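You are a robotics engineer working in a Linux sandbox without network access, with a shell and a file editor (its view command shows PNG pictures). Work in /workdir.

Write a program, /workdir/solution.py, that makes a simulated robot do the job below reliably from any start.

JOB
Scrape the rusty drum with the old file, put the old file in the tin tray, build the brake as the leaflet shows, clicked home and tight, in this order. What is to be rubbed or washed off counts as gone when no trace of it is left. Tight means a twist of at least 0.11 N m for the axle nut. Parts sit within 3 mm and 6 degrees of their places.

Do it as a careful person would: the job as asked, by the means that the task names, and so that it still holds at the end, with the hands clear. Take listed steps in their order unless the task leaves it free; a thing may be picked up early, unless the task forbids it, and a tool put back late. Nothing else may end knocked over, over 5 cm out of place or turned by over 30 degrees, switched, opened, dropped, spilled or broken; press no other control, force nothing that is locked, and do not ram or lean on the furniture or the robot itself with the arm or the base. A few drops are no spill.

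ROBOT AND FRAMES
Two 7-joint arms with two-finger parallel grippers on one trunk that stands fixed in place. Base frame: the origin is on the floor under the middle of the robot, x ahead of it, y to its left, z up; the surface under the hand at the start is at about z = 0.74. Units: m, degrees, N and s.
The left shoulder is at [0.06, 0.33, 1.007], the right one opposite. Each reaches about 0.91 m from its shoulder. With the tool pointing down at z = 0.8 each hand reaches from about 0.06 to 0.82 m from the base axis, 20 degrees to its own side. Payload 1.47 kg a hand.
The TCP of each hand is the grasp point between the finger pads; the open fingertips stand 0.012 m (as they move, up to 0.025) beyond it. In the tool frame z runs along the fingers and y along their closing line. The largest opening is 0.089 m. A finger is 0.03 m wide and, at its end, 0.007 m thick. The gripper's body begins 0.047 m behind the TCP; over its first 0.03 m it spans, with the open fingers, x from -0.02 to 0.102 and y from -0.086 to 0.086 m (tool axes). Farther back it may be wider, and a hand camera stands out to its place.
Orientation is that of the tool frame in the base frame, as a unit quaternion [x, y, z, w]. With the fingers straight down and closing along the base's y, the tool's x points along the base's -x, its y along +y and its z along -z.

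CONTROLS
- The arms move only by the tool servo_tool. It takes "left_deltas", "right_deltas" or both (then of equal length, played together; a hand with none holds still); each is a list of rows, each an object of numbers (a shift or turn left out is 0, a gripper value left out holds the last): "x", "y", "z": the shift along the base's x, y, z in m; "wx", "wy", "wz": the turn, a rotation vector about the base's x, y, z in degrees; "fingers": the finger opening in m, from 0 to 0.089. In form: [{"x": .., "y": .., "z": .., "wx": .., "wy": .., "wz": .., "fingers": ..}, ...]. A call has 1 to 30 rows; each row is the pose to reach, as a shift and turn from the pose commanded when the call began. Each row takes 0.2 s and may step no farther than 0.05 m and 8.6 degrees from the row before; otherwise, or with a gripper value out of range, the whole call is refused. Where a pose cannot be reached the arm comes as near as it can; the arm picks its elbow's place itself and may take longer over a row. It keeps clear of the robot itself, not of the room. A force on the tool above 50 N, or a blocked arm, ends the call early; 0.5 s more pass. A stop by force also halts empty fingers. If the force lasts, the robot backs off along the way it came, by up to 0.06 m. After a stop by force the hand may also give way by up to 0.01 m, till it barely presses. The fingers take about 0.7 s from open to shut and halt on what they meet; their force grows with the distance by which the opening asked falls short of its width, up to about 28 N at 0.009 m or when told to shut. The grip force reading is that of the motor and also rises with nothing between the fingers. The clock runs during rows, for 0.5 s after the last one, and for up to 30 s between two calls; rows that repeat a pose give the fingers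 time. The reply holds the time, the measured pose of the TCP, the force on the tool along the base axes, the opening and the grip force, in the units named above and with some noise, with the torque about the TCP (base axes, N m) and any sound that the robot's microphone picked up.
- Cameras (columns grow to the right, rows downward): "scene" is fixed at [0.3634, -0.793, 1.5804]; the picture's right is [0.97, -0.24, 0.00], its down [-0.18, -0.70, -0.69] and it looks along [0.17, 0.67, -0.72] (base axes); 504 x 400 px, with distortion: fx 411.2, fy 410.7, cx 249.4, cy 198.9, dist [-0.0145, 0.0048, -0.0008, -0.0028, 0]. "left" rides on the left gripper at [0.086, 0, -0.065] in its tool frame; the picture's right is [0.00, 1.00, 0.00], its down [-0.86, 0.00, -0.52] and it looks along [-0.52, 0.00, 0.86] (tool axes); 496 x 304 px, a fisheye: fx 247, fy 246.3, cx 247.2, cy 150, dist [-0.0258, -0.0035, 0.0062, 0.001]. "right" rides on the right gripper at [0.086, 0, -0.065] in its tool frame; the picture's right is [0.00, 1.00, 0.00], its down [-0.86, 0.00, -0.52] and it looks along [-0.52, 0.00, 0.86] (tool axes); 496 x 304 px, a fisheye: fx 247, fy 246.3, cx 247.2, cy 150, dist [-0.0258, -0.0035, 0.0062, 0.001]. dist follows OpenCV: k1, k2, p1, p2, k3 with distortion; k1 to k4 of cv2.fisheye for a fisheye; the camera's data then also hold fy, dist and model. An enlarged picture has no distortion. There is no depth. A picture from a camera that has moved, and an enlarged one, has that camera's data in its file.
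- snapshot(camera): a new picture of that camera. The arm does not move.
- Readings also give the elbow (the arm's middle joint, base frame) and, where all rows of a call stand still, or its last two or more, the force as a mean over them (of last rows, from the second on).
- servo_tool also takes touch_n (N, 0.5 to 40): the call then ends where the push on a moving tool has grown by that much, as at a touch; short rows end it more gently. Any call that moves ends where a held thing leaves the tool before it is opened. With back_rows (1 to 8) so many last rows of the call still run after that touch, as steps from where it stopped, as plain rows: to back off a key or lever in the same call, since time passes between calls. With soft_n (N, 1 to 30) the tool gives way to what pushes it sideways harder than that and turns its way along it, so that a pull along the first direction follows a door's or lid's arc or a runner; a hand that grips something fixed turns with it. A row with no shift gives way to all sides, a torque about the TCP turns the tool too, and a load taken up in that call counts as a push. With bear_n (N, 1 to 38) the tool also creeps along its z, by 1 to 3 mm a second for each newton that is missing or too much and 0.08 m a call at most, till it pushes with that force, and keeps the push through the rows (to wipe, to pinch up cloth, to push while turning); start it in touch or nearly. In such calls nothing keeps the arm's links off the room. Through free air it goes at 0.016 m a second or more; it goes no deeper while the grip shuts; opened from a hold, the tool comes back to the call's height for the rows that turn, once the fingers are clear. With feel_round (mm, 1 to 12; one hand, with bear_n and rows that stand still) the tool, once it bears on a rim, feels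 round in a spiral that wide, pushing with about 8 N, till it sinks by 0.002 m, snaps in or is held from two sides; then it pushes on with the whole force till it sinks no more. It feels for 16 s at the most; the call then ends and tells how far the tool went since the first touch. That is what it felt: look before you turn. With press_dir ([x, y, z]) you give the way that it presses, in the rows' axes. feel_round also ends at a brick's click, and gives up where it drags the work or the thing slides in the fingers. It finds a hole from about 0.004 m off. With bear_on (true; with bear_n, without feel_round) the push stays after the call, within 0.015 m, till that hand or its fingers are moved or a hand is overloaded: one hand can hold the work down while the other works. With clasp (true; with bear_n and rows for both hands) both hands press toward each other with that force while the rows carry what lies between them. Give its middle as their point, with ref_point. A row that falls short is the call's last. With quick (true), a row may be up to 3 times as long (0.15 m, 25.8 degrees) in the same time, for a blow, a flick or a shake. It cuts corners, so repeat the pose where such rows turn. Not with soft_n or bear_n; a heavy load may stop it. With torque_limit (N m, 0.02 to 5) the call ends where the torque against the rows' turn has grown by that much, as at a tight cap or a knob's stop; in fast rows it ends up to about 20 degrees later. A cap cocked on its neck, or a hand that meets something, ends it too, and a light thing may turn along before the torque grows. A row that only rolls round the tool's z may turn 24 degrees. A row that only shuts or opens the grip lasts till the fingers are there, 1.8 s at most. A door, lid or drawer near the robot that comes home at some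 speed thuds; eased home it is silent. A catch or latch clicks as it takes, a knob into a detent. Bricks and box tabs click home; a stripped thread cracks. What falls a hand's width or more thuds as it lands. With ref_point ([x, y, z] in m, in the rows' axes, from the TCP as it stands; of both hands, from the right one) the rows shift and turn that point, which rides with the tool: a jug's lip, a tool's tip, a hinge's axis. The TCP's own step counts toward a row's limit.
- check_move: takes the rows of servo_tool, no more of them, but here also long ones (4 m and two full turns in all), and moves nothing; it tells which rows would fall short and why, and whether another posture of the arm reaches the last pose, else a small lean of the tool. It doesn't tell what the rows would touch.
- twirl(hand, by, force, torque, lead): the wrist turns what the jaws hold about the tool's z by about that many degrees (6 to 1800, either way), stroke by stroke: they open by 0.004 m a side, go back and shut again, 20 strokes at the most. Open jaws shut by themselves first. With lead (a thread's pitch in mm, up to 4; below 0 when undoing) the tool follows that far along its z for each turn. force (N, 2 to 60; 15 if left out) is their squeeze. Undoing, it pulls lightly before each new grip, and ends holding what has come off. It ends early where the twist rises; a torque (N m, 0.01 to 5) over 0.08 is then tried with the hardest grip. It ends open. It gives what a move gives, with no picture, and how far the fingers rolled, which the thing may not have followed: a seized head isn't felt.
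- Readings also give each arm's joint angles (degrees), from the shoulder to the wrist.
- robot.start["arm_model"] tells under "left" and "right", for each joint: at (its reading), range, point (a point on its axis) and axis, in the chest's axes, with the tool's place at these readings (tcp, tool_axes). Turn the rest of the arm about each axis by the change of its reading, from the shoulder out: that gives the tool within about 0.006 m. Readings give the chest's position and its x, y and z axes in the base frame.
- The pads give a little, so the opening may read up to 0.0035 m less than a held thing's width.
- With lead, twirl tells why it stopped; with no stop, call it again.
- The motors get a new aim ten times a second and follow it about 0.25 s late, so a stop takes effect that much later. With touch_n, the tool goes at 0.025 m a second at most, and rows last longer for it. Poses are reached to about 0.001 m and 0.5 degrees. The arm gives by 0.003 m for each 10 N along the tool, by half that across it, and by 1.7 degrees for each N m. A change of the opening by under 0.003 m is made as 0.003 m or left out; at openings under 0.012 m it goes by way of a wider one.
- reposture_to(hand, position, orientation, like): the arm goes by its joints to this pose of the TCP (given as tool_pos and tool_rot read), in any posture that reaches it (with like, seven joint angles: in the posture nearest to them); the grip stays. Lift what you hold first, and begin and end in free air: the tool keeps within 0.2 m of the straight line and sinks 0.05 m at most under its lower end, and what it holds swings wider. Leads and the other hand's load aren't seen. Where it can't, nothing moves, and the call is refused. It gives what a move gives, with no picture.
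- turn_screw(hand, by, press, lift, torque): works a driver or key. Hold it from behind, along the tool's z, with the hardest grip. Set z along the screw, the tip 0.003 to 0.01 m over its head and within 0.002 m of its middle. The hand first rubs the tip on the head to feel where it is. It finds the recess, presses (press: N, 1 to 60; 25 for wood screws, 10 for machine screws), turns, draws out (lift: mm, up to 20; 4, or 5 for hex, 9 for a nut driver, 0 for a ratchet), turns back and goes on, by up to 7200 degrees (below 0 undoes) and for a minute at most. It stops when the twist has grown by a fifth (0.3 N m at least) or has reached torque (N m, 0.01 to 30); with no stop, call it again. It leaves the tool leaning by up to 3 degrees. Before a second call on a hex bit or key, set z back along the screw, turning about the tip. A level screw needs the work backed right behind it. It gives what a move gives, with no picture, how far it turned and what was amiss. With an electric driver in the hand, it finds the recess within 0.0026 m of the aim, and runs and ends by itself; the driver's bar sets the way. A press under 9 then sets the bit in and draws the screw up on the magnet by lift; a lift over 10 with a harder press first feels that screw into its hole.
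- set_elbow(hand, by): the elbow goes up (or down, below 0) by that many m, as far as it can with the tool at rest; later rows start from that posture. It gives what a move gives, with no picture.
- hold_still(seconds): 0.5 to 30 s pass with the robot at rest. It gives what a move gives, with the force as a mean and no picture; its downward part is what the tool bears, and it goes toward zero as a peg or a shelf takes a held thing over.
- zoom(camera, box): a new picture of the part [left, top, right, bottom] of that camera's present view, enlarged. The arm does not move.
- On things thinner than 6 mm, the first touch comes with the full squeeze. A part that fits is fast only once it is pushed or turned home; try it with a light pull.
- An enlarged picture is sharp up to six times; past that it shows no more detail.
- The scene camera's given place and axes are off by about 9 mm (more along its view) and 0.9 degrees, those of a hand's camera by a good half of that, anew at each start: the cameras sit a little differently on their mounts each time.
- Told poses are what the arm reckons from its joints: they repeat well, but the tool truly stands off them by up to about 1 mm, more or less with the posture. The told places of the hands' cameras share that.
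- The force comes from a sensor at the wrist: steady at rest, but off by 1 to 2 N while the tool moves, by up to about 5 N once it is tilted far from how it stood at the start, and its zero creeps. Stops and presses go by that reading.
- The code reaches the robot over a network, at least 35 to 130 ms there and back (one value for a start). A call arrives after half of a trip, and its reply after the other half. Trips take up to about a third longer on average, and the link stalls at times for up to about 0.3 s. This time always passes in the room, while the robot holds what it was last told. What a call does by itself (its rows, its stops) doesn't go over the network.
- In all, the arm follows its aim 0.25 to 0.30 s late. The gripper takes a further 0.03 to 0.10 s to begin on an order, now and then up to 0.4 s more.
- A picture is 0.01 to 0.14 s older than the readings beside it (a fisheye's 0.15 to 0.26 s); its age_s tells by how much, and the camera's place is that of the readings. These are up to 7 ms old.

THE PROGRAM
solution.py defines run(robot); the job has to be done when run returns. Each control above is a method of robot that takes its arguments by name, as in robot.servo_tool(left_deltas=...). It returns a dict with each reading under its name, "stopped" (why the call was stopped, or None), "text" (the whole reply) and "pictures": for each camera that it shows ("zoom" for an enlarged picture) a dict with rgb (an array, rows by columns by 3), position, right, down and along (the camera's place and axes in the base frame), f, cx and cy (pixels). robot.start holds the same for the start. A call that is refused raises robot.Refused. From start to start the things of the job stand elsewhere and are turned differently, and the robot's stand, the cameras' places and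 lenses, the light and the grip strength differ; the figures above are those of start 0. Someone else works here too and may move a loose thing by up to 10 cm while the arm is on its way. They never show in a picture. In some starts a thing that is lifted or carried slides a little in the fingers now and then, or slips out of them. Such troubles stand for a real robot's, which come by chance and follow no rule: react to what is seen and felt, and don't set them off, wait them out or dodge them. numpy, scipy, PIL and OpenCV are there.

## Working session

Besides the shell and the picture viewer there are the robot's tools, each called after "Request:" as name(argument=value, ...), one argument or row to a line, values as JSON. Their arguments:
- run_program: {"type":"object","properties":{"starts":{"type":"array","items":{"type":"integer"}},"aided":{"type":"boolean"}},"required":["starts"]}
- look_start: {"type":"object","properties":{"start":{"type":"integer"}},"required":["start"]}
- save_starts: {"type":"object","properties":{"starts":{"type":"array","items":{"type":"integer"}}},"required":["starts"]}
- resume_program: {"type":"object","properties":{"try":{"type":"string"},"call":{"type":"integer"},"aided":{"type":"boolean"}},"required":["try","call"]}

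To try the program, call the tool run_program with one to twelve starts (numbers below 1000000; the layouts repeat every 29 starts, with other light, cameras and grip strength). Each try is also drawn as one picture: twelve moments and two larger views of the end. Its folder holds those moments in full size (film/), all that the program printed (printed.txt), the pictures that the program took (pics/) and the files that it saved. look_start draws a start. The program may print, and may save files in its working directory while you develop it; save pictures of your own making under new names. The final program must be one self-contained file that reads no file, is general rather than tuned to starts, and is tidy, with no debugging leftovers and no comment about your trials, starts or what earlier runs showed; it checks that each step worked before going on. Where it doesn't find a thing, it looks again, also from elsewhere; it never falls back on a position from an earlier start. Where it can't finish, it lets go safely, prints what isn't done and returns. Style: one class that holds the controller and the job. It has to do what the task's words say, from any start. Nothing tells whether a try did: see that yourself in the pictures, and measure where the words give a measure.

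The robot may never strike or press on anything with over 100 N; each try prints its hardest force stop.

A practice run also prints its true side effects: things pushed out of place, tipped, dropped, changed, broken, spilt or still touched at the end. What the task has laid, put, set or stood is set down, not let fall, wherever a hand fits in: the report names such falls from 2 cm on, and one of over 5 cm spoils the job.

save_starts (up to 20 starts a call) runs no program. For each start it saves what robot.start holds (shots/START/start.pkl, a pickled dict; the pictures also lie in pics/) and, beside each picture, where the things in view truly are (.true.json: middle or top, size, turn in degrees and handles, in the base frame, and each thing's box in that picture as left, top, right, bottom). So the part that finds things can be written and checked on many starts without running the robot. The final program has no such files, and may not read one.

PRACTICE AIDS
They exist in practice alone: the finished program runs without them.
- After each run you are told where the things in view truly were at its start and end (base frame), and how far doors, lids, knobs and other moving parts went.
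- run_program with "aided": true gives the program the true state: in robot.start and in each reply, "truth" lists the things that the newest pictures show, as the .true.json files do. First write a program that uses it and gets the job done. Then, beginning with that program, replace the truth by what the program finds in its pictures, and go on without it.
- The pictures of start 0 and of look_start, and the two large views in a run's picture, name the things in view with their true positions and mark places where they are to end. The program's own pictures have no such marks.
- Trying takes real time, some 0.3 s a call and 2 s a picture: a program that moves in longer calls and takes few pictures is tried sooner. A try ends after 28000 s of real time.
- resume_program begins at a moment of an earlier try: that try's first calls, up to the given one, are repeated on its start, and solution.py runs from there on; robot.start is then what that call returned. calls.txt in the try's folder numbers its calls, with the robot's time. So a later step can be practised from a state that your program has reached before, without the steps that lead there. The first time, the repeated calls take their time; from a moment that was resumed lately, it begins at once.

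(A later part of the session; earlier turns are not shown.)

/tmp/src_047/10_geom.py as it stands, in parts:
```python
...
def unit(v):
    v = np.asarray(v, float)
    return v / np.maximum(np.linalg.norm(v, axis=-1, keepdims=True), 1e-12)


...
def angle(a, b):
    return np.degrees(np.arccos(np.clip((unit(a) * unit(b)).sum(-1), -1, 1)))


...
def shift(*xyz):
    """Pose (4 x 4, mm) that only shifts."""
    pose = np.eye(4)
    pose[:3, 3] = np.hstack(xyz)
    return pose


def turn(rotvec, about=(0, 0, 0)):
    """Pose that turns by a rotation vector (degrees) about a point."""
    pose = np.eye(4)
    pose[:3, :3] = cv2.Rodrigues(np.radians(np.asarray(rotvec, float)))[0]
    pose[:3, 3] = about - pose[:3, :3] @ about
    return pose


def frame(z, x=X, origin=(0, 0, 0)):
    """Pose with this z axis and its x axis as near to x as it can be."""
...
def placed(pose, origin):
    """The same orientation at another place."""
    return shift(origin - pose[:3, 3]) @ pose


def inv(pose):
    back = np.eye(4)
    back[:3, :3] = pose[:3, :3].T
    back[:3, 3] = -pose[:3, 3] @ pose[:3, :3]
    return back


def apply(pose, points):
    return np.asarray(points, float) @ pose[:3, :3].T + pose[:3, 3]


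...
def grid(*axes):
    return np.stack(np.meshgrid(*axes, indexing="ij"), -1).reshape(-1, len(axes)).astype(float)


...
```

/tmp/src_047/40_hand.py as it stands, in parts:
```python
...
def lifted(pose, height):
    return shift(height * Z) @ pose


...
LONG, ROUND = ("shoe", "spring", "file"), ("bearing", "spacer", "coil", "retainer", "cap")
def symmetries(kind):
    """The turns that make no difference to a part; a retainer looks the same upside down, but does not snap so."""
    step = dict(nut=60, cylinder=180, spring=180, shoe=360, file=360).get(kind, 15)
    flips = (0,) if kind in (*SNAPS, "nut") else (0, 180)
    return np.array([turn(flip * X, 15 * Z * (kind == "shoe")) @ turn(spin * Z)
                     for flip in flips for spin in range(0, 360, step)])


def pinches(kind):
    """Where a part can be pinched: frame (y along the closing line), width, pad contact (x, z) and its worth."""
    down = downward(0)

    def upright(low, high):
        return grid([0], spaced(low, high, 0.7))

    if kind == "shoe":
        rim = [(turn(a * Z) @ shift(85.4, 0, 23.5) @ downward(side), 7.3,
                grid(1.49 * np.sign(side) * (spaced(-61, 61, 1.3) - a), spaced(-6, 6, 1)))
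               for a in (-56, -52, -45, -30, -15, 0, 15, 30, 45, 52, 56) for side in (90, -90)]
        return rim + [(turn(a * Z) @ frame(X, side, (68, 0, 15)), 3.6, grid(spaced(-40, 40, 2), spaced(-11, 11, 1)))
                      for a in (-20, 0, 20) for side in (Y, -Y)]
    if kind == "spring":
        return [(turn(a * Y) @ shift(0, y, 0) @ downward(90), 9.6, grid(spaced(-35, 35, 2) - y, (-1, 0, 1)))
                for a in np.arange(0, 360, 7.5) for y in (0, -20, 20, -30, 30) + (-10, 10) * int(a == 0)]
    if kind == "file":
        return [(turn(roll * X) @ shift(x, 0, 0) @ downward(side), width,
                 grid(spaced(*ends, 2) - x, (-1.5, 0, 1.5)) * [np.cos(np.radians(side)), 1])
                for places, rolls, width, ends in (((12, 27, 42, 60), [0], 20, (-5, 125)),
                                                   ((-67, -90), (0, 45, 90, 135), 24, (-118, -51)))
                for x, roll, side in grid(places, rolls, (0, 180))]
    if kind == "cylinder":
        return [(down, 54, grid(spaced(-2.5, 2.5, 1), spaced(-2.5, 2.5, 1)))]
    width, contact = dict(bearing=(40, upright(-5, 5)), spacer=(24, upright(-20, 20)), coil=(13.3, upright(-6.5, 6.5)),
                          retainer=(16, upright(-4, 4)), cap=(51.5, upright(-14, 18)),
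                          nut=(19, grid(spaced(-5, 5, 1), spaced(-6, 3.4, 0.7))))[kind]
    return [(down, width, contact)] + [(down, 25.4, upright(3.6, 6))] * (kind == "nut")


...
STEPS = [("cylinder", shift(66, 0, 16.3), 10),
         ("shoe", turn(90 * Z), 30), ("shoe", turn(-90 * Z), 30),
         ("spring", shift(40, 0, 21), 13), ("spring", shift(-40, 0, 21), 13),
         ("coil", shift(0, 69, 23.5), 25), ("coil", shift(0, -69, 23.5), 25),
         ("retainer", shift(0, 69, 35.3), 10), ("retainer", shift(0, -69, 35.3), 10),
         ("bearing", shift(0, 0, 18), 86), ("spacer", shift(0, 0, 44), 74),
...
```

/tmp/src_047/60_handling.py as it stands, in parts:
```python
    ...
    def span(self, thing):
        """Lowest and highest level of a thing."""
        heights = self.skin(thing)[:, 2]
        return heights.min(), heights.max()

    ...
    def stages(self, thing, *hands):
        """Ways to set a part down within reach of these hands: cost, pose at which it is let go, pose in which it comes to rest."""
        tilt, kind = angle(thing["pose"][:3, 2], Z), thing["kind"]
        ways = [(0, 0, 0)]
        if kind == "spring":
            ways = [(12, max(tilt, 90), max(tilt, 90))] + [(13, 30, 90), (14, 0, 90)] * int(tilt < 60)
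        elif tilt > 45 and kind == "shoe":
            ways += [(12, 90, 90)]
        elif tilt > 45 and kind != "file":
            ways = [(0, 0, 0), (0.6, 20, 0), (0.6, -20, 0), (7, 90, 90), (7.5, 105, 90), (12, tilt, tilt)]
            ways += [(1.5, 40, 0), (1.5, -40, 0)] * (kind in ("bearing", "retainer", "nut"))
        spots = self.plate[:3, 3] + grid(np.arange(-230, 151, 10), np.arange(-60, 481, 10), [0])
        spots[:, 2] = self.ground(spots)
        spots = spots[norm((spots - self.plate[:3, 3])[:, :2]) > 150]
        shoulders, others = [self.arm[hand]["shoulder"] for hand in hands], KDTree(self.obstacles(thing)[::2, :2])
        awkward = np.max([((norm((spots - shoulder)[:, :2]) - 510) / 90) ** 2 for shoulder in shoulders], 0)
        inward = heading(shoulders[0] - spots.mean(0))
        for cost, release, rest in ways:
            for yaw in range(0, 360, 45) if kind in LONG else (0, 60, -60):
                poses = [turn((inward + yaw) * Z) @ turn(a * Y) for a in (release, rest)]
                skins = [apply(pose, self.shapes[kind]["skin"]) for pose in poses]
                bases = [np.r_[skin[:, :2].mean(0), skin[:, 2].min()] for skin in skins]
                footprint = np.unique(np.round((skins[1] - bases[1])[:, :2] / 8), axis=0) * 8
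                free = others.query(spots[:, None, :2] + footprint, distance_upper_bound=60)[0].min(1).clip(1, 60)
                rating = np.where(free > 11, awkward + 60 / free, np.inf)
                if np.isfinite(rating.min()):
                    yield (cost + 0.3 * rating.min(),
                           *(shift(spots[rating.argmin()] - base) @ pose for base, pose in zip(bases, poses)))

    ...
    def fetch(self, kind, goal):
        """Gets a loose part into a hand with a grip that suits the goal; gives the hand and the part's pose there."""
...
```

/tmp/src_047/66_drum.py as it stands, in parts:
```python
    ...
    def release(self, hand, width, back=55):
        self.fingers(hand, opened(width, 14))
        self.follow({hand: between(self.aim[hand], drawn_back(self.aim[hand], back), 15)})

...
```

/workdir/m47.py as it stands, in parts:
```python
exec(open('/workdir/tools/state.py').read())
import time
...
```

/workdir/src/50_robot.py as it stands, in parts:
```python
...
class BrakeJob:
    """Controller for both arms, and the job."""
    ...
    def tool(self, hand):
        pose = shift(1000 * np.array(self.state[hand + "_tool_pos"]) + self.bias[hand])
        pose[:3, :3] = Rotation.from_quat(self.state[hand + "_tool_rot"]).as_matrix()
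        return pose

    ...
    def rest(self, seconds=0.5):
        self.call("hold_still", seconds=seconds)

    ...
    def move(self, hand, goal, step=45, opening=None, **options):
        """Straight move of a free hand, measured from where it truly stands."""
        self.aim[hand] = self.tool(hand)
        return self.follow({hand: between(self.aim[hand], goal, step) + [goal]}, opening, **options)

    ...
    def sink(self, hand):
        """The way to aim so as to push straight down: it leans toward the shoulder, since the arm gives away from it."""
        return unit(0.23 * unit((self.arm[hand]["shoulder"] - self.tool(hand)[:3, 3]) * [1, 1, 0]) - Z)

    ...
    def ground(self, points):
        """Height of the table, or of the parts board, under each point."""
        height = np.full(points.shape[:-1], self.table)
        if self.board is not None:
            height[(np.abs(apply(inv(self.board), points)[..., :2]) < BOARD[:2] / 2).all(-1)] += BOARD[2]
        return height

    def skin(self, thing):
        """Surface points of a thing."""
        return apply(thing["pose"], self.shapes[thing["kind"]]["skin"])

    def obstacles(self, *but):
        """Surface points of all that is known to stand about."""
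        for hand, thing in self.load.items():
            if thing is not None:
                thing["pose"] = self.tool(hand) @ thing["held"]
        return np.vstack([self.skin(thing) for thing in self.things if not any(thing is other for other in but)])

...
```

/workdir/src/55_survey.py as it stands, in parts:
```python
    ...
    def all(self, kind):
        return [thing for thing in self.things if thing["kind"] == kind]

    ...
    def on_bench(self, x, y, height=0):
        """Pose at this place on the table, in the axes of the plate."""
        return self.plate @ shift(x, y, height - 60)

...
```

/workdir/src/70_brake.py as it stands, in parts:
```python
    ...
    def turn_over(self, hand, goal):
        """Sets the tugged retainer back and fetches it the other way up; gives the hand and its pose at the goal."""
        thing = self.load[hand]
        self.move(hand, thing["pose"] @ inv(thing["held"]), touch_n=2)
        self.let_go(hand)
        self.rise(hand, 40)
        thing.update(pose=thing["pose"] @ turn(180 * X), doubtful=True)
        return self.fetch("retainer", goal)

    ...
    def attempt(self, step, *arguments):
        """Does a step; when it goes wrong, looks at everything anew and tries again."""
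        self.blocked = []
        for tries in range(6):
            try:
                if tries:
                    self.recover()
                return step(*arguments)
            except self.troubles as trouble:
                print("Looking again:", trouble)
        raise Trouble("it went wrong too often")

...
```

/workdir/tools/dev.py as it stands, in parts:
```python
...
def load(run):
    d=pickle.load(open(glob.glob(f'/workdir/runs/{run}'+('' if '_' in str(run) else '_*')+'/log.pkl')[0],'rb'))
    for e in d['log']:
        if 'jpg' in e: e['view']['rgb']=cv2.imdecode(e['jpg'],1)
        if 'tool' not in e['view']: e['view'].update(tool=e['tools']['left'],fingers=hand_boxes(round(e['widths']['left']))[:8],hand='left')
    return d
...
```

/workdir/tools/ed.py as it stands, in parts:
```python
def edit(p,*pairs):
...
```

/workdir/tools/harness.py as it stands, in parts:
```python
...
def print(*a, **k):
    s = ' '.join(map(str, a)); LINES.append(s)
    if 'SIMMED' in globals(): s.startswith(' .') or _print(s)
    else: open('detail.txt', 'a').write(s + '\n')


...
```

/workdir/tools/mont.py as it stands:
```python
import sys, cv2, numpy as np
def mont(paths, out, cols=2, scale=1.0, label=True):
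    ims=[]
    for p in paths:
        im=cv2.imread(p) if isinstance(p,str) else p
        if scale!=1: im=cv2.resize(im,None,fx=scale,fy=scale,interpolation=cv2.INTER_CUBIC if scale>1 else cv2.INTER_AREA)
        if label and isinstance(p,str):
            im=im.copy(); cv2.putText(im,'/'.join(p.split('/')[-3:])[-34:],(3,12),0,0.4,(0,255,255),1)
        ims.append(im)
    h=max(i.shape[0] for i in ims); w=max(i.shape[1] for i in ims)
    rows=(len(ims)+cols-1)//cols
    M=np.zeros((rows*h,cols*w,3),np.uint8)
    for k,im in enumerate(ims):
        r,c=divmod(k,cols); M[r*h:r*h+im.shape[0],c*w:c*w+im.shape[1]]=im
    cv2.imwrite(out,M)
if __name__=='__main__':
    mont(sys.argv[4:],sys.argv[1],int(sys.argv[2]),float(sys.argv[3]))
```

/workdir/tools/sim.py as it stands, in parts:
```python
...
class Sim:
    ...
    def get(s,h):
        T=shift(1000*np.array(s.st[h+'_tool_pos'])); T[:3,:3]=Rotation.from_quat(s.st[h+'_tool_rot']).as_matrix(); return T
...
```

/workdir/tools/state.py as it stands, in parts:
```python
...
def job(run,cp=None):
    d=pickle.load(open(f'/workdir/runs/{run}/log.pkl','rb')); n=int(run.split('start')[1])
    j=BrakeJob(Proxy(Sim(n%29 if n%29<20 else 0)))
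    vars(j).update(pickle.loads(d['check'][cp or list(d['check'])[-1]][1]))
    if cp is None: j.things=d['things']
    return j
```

View /workdir/view/a.png

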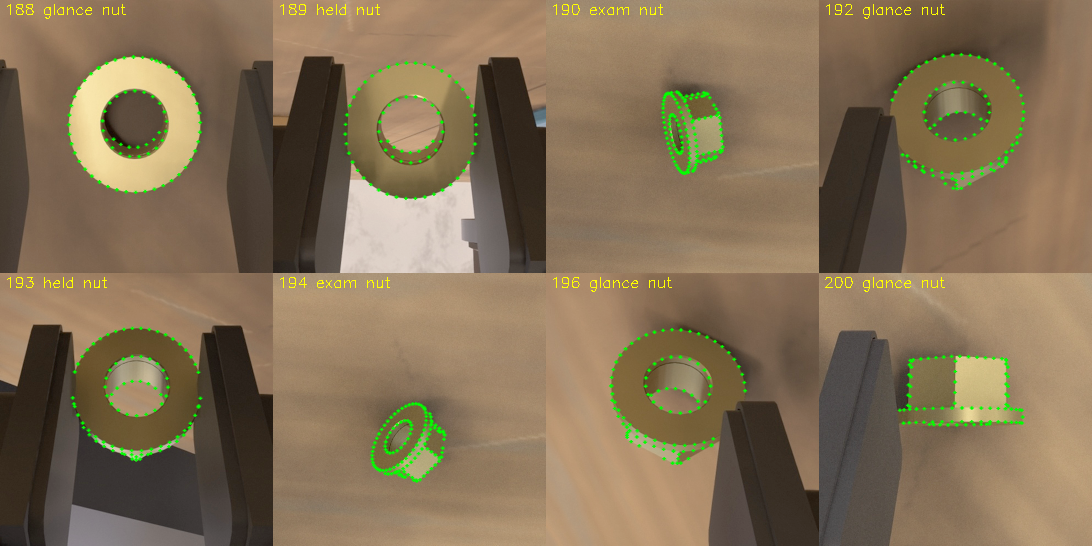

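```bash
cd /workdir && for r in runs/04[34567]_*; do awk '/CHECKPOINT 16bearing/{f=1} /CHECKPOINT 18/{f=0} f' $r/detail.txt | grep -v '^ \.' | grep "glance bearing\|glance nut\|touch .* off\|unloaded" | awk -v r=${r:5} '/touch/{t=$0; sub(/.*off \[/,"",t); sub(/\].*/,"",t); n=split(t,a," "); T=a[n]} /unloaded/{t=$0; sub(/.*off \[/,"",t); sub(/\].*/,"",t); n=split(t,a," "); U=a[n]} /glance bearing/{t=$0; sub(/.*bearing \[/,"",t); sub(/\].*/,"",t); n=split(t,a," "); B=a[n]} /glance nut/{t=$0; sub(/.*nut \[/,"",t); sub(/\].*/,"",t); n=split(t,a," "); N=a[n]} END{if (B!="") printf "%s t%s u%s b%s n%s | ",r,T,U,B,N}'; done | fold -w 200; echo; sed -n '/#1146 t1897/,/#1158 t1916/p' runs/047_start76/detail.txt | cut -c1-140
```

```text
043_start12 t3.7 u0.5 b1.8 n0.1 | 043_start3 t4.2 u1.5 b2.2 n1.2 | 043_start4 t3.8 u1.7 b2. n0.9 | 043_start5 t3.8 u0.1 b0.5 n1.1 | 043_start8 t7.6 u1.4 b2.1 n0.9 | 045_start0 t0.9 u0.1 b0.6 n1.3 | 04
5_start1 t7.6 u1.3 b1.2 n1. | 045_start12 t4. u0.8 b2.1 n0.7 | 045_start13 t3.7 u0.2 b1.4 n0.8 | 045_start17 t3.4 u0.5 b0.5 n1.4 | 045_start19 t3.6 u1.6 b2. n0.8 | 045_start2 t4.3 u0.5 b2.4 n1.2 | 045
_start7 t3.6 u1.4 b1.3 n0.8 | 046_start32 t6.1 u-0.7 b0. n1.1 | 046_start34 t5.6 u-0.1 b0.5 n1.1 | 046_start38 t7.5 u0.3 b1.9 n1.2 | 046_start40 t9.4 u1.5 b1.4 n0.8 | 046_start43 t3.8 u1. b1.8 n-0. | 
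046_start45 t5.8 u0.6 b0.3 n0.9 | 047_start62 t4. u1.3 b1.9 n1. | 047_start66 t3.6 u1. b1.3 n0.9 | 047_start67 t3.7 u1.6 b1.4 n0.8 | 047_start68 t7.2 u0.1 b2. n0.9 | 047_start69 t7. u1.2 b1.1 n1.1 | 0
47_start73 t3.2 u0.5 b0.6 n1.2 | 047_start76 t4.1 u1.3 b2. n-0. | 
 .#1146 t1897 servo l [ 562.5 -109.5  898.7] F [-0.6  0.9  0.6] M [-10  -4  -2] w38.8 g28 n2 {'touch_n': 3}
#1146 t1897   touch left off [-0.2 -0.2  4.1] [ 0.1 -0.2 -0.5] F [-0.6  0.9  0.6] w 38.8
 .#1147 t1900 servo l [ 563.1 -109.8  896.4] F [-1.8  2.2  7.2] M [-12   3 -14] w38.4 g28 n14 {'bear_n': 7}
 .#1148 t1901 servo l [ 563.2 -109.8  896.4] F [-0.4  0.3  3.1] M [-16  -7 -11] w38.4 g28 n3 
 .#1149 t1903 servo l [ 563.2 -109.9  896.4] F [-1.1  1.3  2.7] M [-13  -5  -6] w38.4 g28 n3 
 .#1150 t1904 servo l [ 563.2 -109.9  896.4] F [-0.9  1.   2.8] M [-9 -4 -5] w38.4 g28 n3 
#1150 t1904   unloaded left off [ 0.5 -0.6  1.8] [0.1 0.  0. ] F [-0.9  1.   2.8] w 38.4
 .#1151 t1907 servo l [ 563.4 -109.7  895.9] F [-1.7  0.5  6.7] M [  0 -15 -19] w38.4 g28 n14 {'bear_n': 7}
 .#1152 t1908 servo l [ 563.4 -109.7  895.9] F [ 0.7 -0.3  2.8] M [ -8 -17 -13] w38.4 g27 n3 
 .#1153 t1910 servo l [ 563.5 -109.8  895.9] F [-1.4  0.5  2.7] M [ -3 -14 -12] w38.4 g27 n3 
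 .#1154 t1911 servo l [ 563.5 -109.8  895.9] F [1.4 1.3 0.5] M [ -5 -14  -6] w38.4 g28 n3 
#1154 t1911   unloaded left off [ 0.8 -0.5  1.3] [ 0.1  0.3 -0. ] F [1.4 1.3 0.5] w 38.4
 .#1155 t1913 servo l [ 563.3 -109.8  895.9] F [1.2 1.8 5.8] M [ 0 -3 -1] w38.4 g28 n8 {'bear_n': 6}
#1155 t1913   press 6 {'upright': np.False_} left off [ 0.6 -0.5  1.3] [-0.   0.1  0.1] F [1.2 1.8 5.8] w 38.4
 .#1156 t1914 servo l [ 563.3 -109.8  895.9] F [1.2 0.6 3.4] M [-1 -8  1] w38.4 g27 n3 
 .#1157 t1915 servo l [ 563.4 -109.8  895.9] F [-0.4  1.3  2.5] M [ -9 -13   1] w38.4 g28 n3 
 .#1158 t1916 servo l [ 563.4 -109.8  895.9] F [-0.3  1.5  2.5] M [-12 -11   1] w38.4 g28 n3 
```

```bash
cd /workdir && cat > /tmp/e1.py <<'EOF'
exec(open('/workdir/tools/ed.py').read())
edit('src/40_hand.py',
 ("""    return [(down, width, contact)] + [(down, 25.4, upright(3.6, 6))] * (kind == "nut")""",
  """    flange = [(turn(a * Z) @ down, 25.4, upright(3.6, 6)) for a in (0, 30)]
    return [(down, width, contact)] + flange * (kind == "nut")"""))
edit('src/60_handling.py',
 ("""            ways += [(1.5, 40, 0), (1.5, -40, 0)] * (kind in ("bearing", "retainer", "nut"))
""", """            ways += [(1.5, 40, 0), (1.5, -40, 0)] * (kind in ("bearing", "retainer", "nut"))
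            ways += [(3, 54, 0), (3, -54, 0)] * (kind in ("bearing", "nut"))
"""),
 ("""            for yaw in range(0, 360, 45) if kind in LONG else (0, 60, -60):
                poses = [turn((inward + yaw) * Z) @ turn(a * Y) for a in (release, rest)]
""", """            for yaw, spin in grid(np.arange(0, 360, 45) if kind in LONG else (0, 60, -60), (0, 30) if kind == "nut" else [0]):
                poses = [turn((inward + yaw) * Z) @ turn(a * Y) @ turn(spin * Z) for a in (release, rest)]
"""))
edit('src/70_brake.py',
 ("""        self.move(hand, thing["pose"] @ inv(thing["held"]), touch_n=2)
""", """        self.move(hand, shift(5 * self.sink(hand)) @ self.tool(hand), touch_n=3)
"""),
 ("""thing.update(pose=thing["pose"] @ turn(180 * X), doubtful=True)
        return self.fetch""", """thing.update(pose=lifted(goal, -1) @ turn(180 * X), doubtful=True)
        return self.fetch"""),
 ("for tries in range(6):", "for tries in range(9):"))
EOF
python3 /tmp/e1.py; tools/build.sh a7.py; cat > m52.py <<'EOF'
exec(open('/workdir/tools/state.py').read())
import time
np.set_printoptions(precision=1,suppress=True,linewidth=200)
G={}
for k,p,*h in STEPS: G.setdefault(k,[]).append((p,*h))
K=int(sys.argv[1]); rng=np.random.default_rng(K)
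_sd=BrakeJob.set_down; TR=[]
def sd(j,hand,release,rest):
    t=j.load[hand]; _sd(j,hand,release,rest); TR.append('%s%.0f'%(hand[0],angle(release[:3,2],Z)))
    if t['kind']=='nut' and angle(release[:3,2],Z)>70 and angle(release[:3,2],Z)<140:
        z=unit(release[:3,2]*[1,1,0]); R=frame(np.sin(np.radians(109))*z+np.cos(np.radians(109))*Z,np.cross(z,Z))@turn(SPIN*Z)
        t['pose']=placed(R,rest[:3,3]); t['pose']=lifted(t['pose'],j.ground(rest[None,:3,3])[0]-j.span(t)[0])
BrakeJob.set_down=sd
_mr=BrakeJob.make_room
def mr(j,t): TR.append('drag'); _mr(j,t)
BrakeJob.make_room=mr
cases=eval(sys.argv[2])
for kind,tilt,SPIN in cases[K::2]:
    j=job(['047_start76','047_start69','047_start62'][rng.integers(3)],{'nut':'17mount_nut','cap':'18cap','bearing':'16bearing','spacer':'14spacer','coil':'10coil','retainer':'12retainer','cylinder':'4cylinder','spring':'8spring','shoe':'6shoe'}[kind])
    t=[t for t in j.all(kind) if not t.get('fixed')][0]; pts=j.obstacles(t,*j.all('board'))
    for _ in range(100):
        t['pose']=j.on_bench(rng.uniform(-230,200),rng.uniform(-300,550))@turn(rng.uniform(0,360)*Z)@turn(tilt*Y)@turn(SPIN*Z)
        sk=j.skin(t); t['pose']=lifted(t['pose'],j.ground(sk).max()-sk[:,2].min())
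        if np.ptp(j.ground(sk))==0 and KDTree(pts[:,:2]).query(sk[:,:2])[0].min()>8: break
    P=apply(inv(j.plate),t['pose'][:3,3]); TR.clear(); t0=time.time()
    try: j.fetch(kind,j.plate@G[kind][-1][0]); r='ok'
    except Trouble as e: r=str(e)
    print('RES',kind,tilt,SPIN,P[:2].round(),TR,r,'%.0fs'%(time.time()-t0),flush=True)
EOF
C="[('nut',t,s) for t,s in ((109,0),(109,0),(109,30),(109,30),(109,15),(109,45),(180,0),(180,0),(180,30),(180,30),(109,8),(109,22))]"; (timeout 500 python3 m52.py 0 "$C" > /tmp/o0.txt 2>&1 & timeout 500 python3 m52.py 1 "$C" > /tmp/o1.txt 2>&1; wait); cat /tmp/o0.txt /tmp/o1.txt | grep 'RES\|Error'
```

```text
2546 solution.py
RES nut 109 0 [ 84. 162.] ['l40'] ok 7s
RES nut 109 30 [ 121. -298.] ['r40'] ok 5s
RES nut 109 15 [  84. -151.] ['r40'] ok 7s
RES nut 180 0 [ 48. 223.] ['r90', 'r40'] ok 13s
RES nut 180 30 [ 80. 147.] ['l90', 'l40'] ok 14s
RES nut 109 8 [-21. 456.] ['l40'] ok 7s
RES nut 109 0 [ 179. -177.] ['r54'] ok 8s
RES nut 109 30 [-54. 167.] ['l40'] ok 6s
RES nut 109 45 [-100.   85.] ['drag', 'l40'] ok 24s
RES nut 180 0 [ -57. -127.] ['l105', 'l40'] ok 18s
RES nut 180 30 [-109.  112.] ['r90', 'r40'] ok 16s
RES nut 109 22 [184. 316.] ['l40'] ok 7s
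```

```bash
cd /workdir && C="[(k,t,0) for k,ts in (('cap',(90,180)),('bearing',(90,)),('spacer',(90,)),('coil',(90,)),('retainer',(90,)),('cylinder',(86,-86,150,180)),('spring',(90,180,0)),('shoe',(180,90,-90))) for t in ts for _ in range(2)]"; (timeout 560 python3 m52.py 0 "$C" > /tmp/o0.txt 2>&1 & timeout 560 python3 m52.py 1 "$C" > /tmp/o1.txt 2>&1; wait); cat /tmp/o0.txt /tmp/o1.txt | grep 'RES\|Error' | sort | cut -c5-150
```

```text
bearing 90 0 [  84. -151.] ['r20'] ok 68s
bearing 90 0 [ -57. -127.] ['r20'] ok 77s
cap 180 0 [ 121. -298.] ['r90'] ok 24s
cap 180 0 [-54. 167.] ['l90'] ok 57s
cap 90 0 [ 179. -177.] ['r90'] ok 41s
cap 90 0 [ 84. 162.] [] ok 7s
coil 90 0 [ 80. 147.] ['l20'] ok 10s
coil 90 0 [-111. -163.] ['r20'] ok 7s
cylinder -86 0 [-10. 340.] ['r0'] ok 5s
cylinder -86 0 [-165.   83.] ['l0'] ok 6s
cylinder 150 0 [ 64. 369.] ['l105', 'l0'] ok 13s
cylinder 150 0 [-208.   44.] ['r90', 'r0'] ok 22s
cylinder 180 0 [ 115. -137.] ['r105', 'r0'] ok 10s
cylinder 180 0 [-191.  193.] ['r105', 'r20'] ok 20s
cylinder 86 0 [ 147. -250.] ['r0'] ok 5s
cylinder 86 0 [ 46. 425.] ['l0'] ok 4s
retainer 90 0 [  -8. -202.] ['r20'] ok 4s
retainer 90 0 [-21. 456.] ['l20'] ok 5s
shoe -90 0 [ -72. -207.] ['drag', 'drag', 'drag', 'drag', 'drag', 'drag', 'drag', 'drag', 'drag'] the shoe could not be taken the right way 38s
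shoe -90 0 [-167.   46.] ['drag', 'drag', 'drag', 'drag', 'drag', 'drag', 'drag', 'drag', 'drag'] the shoe could not be taken the right way 32s
shoe 180 0 [  79. -286.] [] ok 9s
shoe 180 0 [-119.  349.] [] ok 9s
shoe 90 0 [ 170. -244.] [] ok 11s
shoe 90 0 [-34. 199.] [] ok 16s
spacer 90 0 [ 48. 223.] [] ok 2s
spacer 90 0 [192. 517.] [] ok 1s
spring 0 0 [ 186. -287.] [] ok 9s
spring 0 0 [151. 261.] [] ok 9s
spring 180 0 [-52. 324.] [] ok 34s
spring 180 0 [155.  59.] [] ok 39s
spring 90 0 [ 184. -172.] [] ok 10s
spring 90 0 [-16. 150.] ['drag'] ok 21s
```

```bash
cd /workdir && cp -r src /tmp/src_048; for s in 68 73 66 64; do echo "=== $s"; grep -v '^ \.\|posture off\|unloaded' runs/047_start$s/detail.txt | grep -B9 "Looking again: the \(spacer does\|retainer is not held\|coil is not\|cylinder is not\|fingers met\)" | cut -c1-135; done | head -75
```

```text
=== 68
   [150] held spacer [-0.2 -0.  -0.1] [-0.  -2.3 -0. ] q 0.58
   [151] held spacer [-0.1 -0.1  2. ] [-0.1  1.9 -0. ] q 0.65
#1039 t1837   touch left off [ 0.8 -0.4 53.8] [-0.1 -0.1 -0.1] F [1.  0.2 1. ] w 23.2
#1056 t1868   press 6 {'upright': np.False_} left off [ 1.7 -2.1  2.2] [0.3 0.  0.2] F [ 0.9 -0.2  5.7] w 23.2
   #1057 servo: the left tool went since the first touch: [0.0005, -0.0004, 0.0] | stopped in row 2 (left hand): it sank and bears agai
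#1057 t1874   press 10 {'feel_round': 2} left off [ 2.2 -2.5  2.2] [0.5 0.3 0.2] F [-0.1  0.5  0.9] w 23.2
   #1061 servo: the left tool went since the first touch: [-0.0008, 0.0007, -0.0001] | stopped in row 2 (left hand): it sank and bears 
#1061 t1885   press 10 {'feel_round': 3.5} left off [ 1.7 -1.4  2.1] [-0.8 -0.8  0.2] F [0.  0.6 0.1] w 23.2
#1067 t1898   touch left off [ 1.9 -2.2 84.4] [ 0.4 -0.3 -0. ] F [ 0.2  0.3 -0.6] w 23.2
Looking again: the spacer does not go in
=== 73
#497 t959 picked cylinder lean 16 right [294.6 244.4 770.1] F [-0.3 -0.4  0.6] w 53.9
   #500 REFUSED reposture_to: it found no way there; nothing moved
   #502 REFUSED reposture_to: it found no way there; nothing moved
   #505 servo: right hand out of reach, approached as far as the arm can: row 6 (row 6: the arm would meet the other arm; short by 0.01
   [94] held cylinder [-0.3  0.   0.1] [0.  0.4 0.1] q 0.79
   [95] held cylinder [-0.3  0.1  0.1] [-0.   0.3  0. ] q 0.78
   #510 servo: right hand out of reach, approached as far as the arm can: row 1 (row 1: the arm would meet the other arm; short by 0.03
   #511 servo: right hand out of reach, approached as far as the arm can: row 1 (row 1: the arm would meet the other arm; short by 0.02
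   [96] examine cylinder False [282.4 129.3 753.1] tilt 0
Looking again: the cylinder is not where it was
--
#958 t1647   press 14  left off [-0.  -0.4  1.5] [-0.1 -0.7 -0.3] F [-3.3  2.8 15.6] w 14.9
   [152] glance retainer [-0.5  0.2  1.2] [ 0.2  0.  -0. ] q 0.96
#974 t1665   press 8  left off [ 0.3 -0.7 -0.2] [0. 0. 0.] F [-1.6  2.7  8.7] w 0.0
   #975 servo: heard: snap
#975 t1667   press 20  left off [-0.4 -0.5 -1. ] [0. 0. 0.] F [-4.3  3.7 22. ] w 0.0
   poked retainer True
== CHECKPOINT 12retainer call 979 t1672
   [153] glance retainer [ 0.4  0.3 -0.1] [0. 0. 0.] q 0.97
#990 t1686 picked retainer lean 10 left [771.8 433.2 768.3] F [-0.9  1.7 -0.1] w 0.0
Looking again: the retainer is not held
=== 66
   #918 REFUSED reposture_to: it found no way there; nothing moved
   #919 REFUSED reposture_to: it found no way there; nothing moved
   #920 REFUSED reposture_to: it found no way there; nothing moved
   #921 REFUSED reposture_to: it found no way there; nothing moved
   #922 REFUSED reposture_to: it found no way there; nothing moved
   #923 REFUSED reposture_to: it found no way there; nothing moved
   [145] held coil [0.3 0.  0.2] [-0.  -1.3 -0. ] q 0.71
   [146] held coil [-0.1 -0.1  0.7] [-0.  -0.4 -0. ] q 0.7
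   [147] examine coil False [453.8  -1.1 746. ] tilt 0
Looking again: the coil is not where it was
=== 64
   #749 servo: stopped in row 1 (left hand): the held thing left the tool
Looking again: a thing slipped out of the fingers
   [148] examine spring False [263.5   5.9 750.9] tilt 0
   [150] examine spring False [553.4  40.4 818.2] tilt 0
#840 t1554 surveyed
   [160] glance spring [-0.4  0.3 -0. ] [ 0. -0. -0.] q 0.79
#851 t1601 picked spring lean 1 left [541.8 275.9 766.3] F [0.  0.4 0.9] w 9.9
   [161] held spring [-0.5  0.  -0.3] [ 0.   0.4 -0.6] q 0.69
   [162] held spring [-0.2  0.2 -1.7] [-0.  -0.5 -0.6] q 0.68
Looking again: the fingers met something
```

```bash
cd /workdir && grep -h "out of reach" runs/04[4567]_*/detail.txt | sed 's/.*servo: //; s/approached as far as the arm can//' | cut -c1-110 | sed 's/row [0-9]*//g' | sort | uniq -c | sort -rn | head -14; cat > m53.py <<'EOF'
exec(open('/workdir/tools/dev.py').read())
import re
np.set_printoptions(precision=0,suppress=True)
for run in sorted(glob.glob('/workdir/runs/04[4567]_*')):
    if 'start35' in run: continue
    R=[int(m) for m in re.findall(r'#(\d+) REFUSED',open(run+'/detail.txt').read())]
    if not R: continue
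    d=pickle.load(open(run+'/log.pkl','rb')); groups=[]
    for n in R:
        if groups and n-groups[-1][-1]<8: groups[-1].append(n)
        else: groups.append([n])
    for g in groups:
        if len(g)<2: continue
        a=[e for e in d['log'] if e['n']<g[0]][-1]; b=([e for e in d['log'] if e['n']>g[-1]] or [a])[0]
        def w(e): T=e['view']['tool']; return '%s %s %s tcp %s wrist %s'%(e['tag'][:11],e['view']['hand'][0],'',T[:3,3],T[:3,3]-247*T[:3,2])
        print(run[14:],len(g),w(a),'->',w(b))
EOF
python3 m53.py | tr -d '.'
```

```text
      1 right hand out of reach, :  (: the arm would meet the other arm; short by 0.034 m and 0.0 degrees)
      1 right hand out of reach, :  (: the arm would meet the other arm; short by 0.025 m and 0.0 degrees)
      1 right hand out of reach, :  (: the arm would meet the other arm; short by 0.018 m and 0.0 degrees) |
      1 right hand out of reach, :  (: the arm is stretched; short by 0.014 m and 0.0 degrees)
      1 right hand out of reach, :  (: the arm is stretched; short by 0.013 m and 0.0 degrees)
      1 right hand out of reach, :  (: the arm is stretched; short by 0.008 m and 0.0 degrees)
      1 right hand out of reach, :  (: the arm is stretched; short by 0.007 m and 0.0 degrees)
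044_start0 3 glance cyli r  tcp [373 228 795] wrist [ 264  258 1015] -> held cylind r  tcp [447  23 791] wrist [239  70 914]
045_start0 2 held spring l  tcp [445  27 963] wrist [ 445  242 1083] -> held spring r  tcp [574 -83 862] wrist [ 574 -273 1020]
045_start0 5 glance bear l  tcp [749 280 802] wrist [ 738  402 1016] -> held bearin l  tcp [610 -64 936] wrist [ 503 -126 1150]
045_start1 2 glance cyli l  tcp [566 249 796] wrist [489 127 997] -> held cylind l  tcp [427  81 794] wrist [237  89 952]
045_start17 5 glance cyli l  tcp [687 342 796] wrist [496 358 952] -> held cylind l  tcp [597 422 808] wrist [438 429 997]
045_start7 2 held spring l  tcp [433  30 963] wrist [ 432  254 1067] -> held spring r  tcp [522  16 862] wrist [ 523 -173 1021]
047_start66 15 glance coil l  tcp [727 197 790] wrist [771 335 990] -> held coil l  tcp [467   2 797] wrist [ 512   24 1039]
047_start66 5 glance bear l  tcp [729 383 801] wrist [ 717  506 1015] -> held bearin l  tcp [609 -65 936] wrist [ 502 -128 1150]
047_start69 5 glance bear l  tcp [657 605 788] wrist [ 621  723 1003] -> held bearin l  tcp [607  35 934] wrist [ 500  -27 1148]
047_start73 2 glance cyli r  tcp [293 245 795] wrist [ 348  282 1033] -> held cylind r  tcp [276 145 809] wrist [202 319 968]
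047_start76 4 glance bear r  tcp [526 112 789] wrist [ 462  217 1004] -> held bearin r  tcp [ 571 -113  934] wrist [ 690 -146 1148]
047_start76 3 glance nut r  tcp [360  82 789] wrist [253 -34 979] -> held nut r  tcp [358  98 795] wrist [316 233 998]
047_start76 4 glance nut r  tcp [324  60 791] wrist [190 -24 981] -> held nut r  tcp [358  97 795] wrist [314 232 997]
```

```bash
cd /workdir && ls runs | tail -12 && wc -l src/* && cat tools/build.sh && diff -rq src /tmp/src_048 && echo same
```

```text
046_start38
046_start40
046_start43
046_start45
047_start62
047_start64
047_start66
047_start67
047_start68
047_start69
047_start73
047_start76
    15 src/00_head.py
    96 src/10_geom.py
   184 src/20_shapes.py
   326 src/30_vision.py
   299 src/40_hand.py
   344 src/50_robot.py
   175 src/55_survey.py
    61 src/58_grasping.py
   297 src/60_handling.py
   136 src/62_scrape.py
   239 src/66_drum.py
   246 src/70_brake.py
     4 src/90_run.py
  2422 total
#!/bin/bash
# build.sh [dev script]: concatenates src into solution.py (with the dev harness if a script is given)
cd /workdir
if [ -n "$1" ]; then cat src/[0-8]*.py tools/harness.py $1 > solution.py; else cat src/[0-9]*.py > solution.py; fi
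python3 -m py_compile solution.py && wc -l solution.py
same
```

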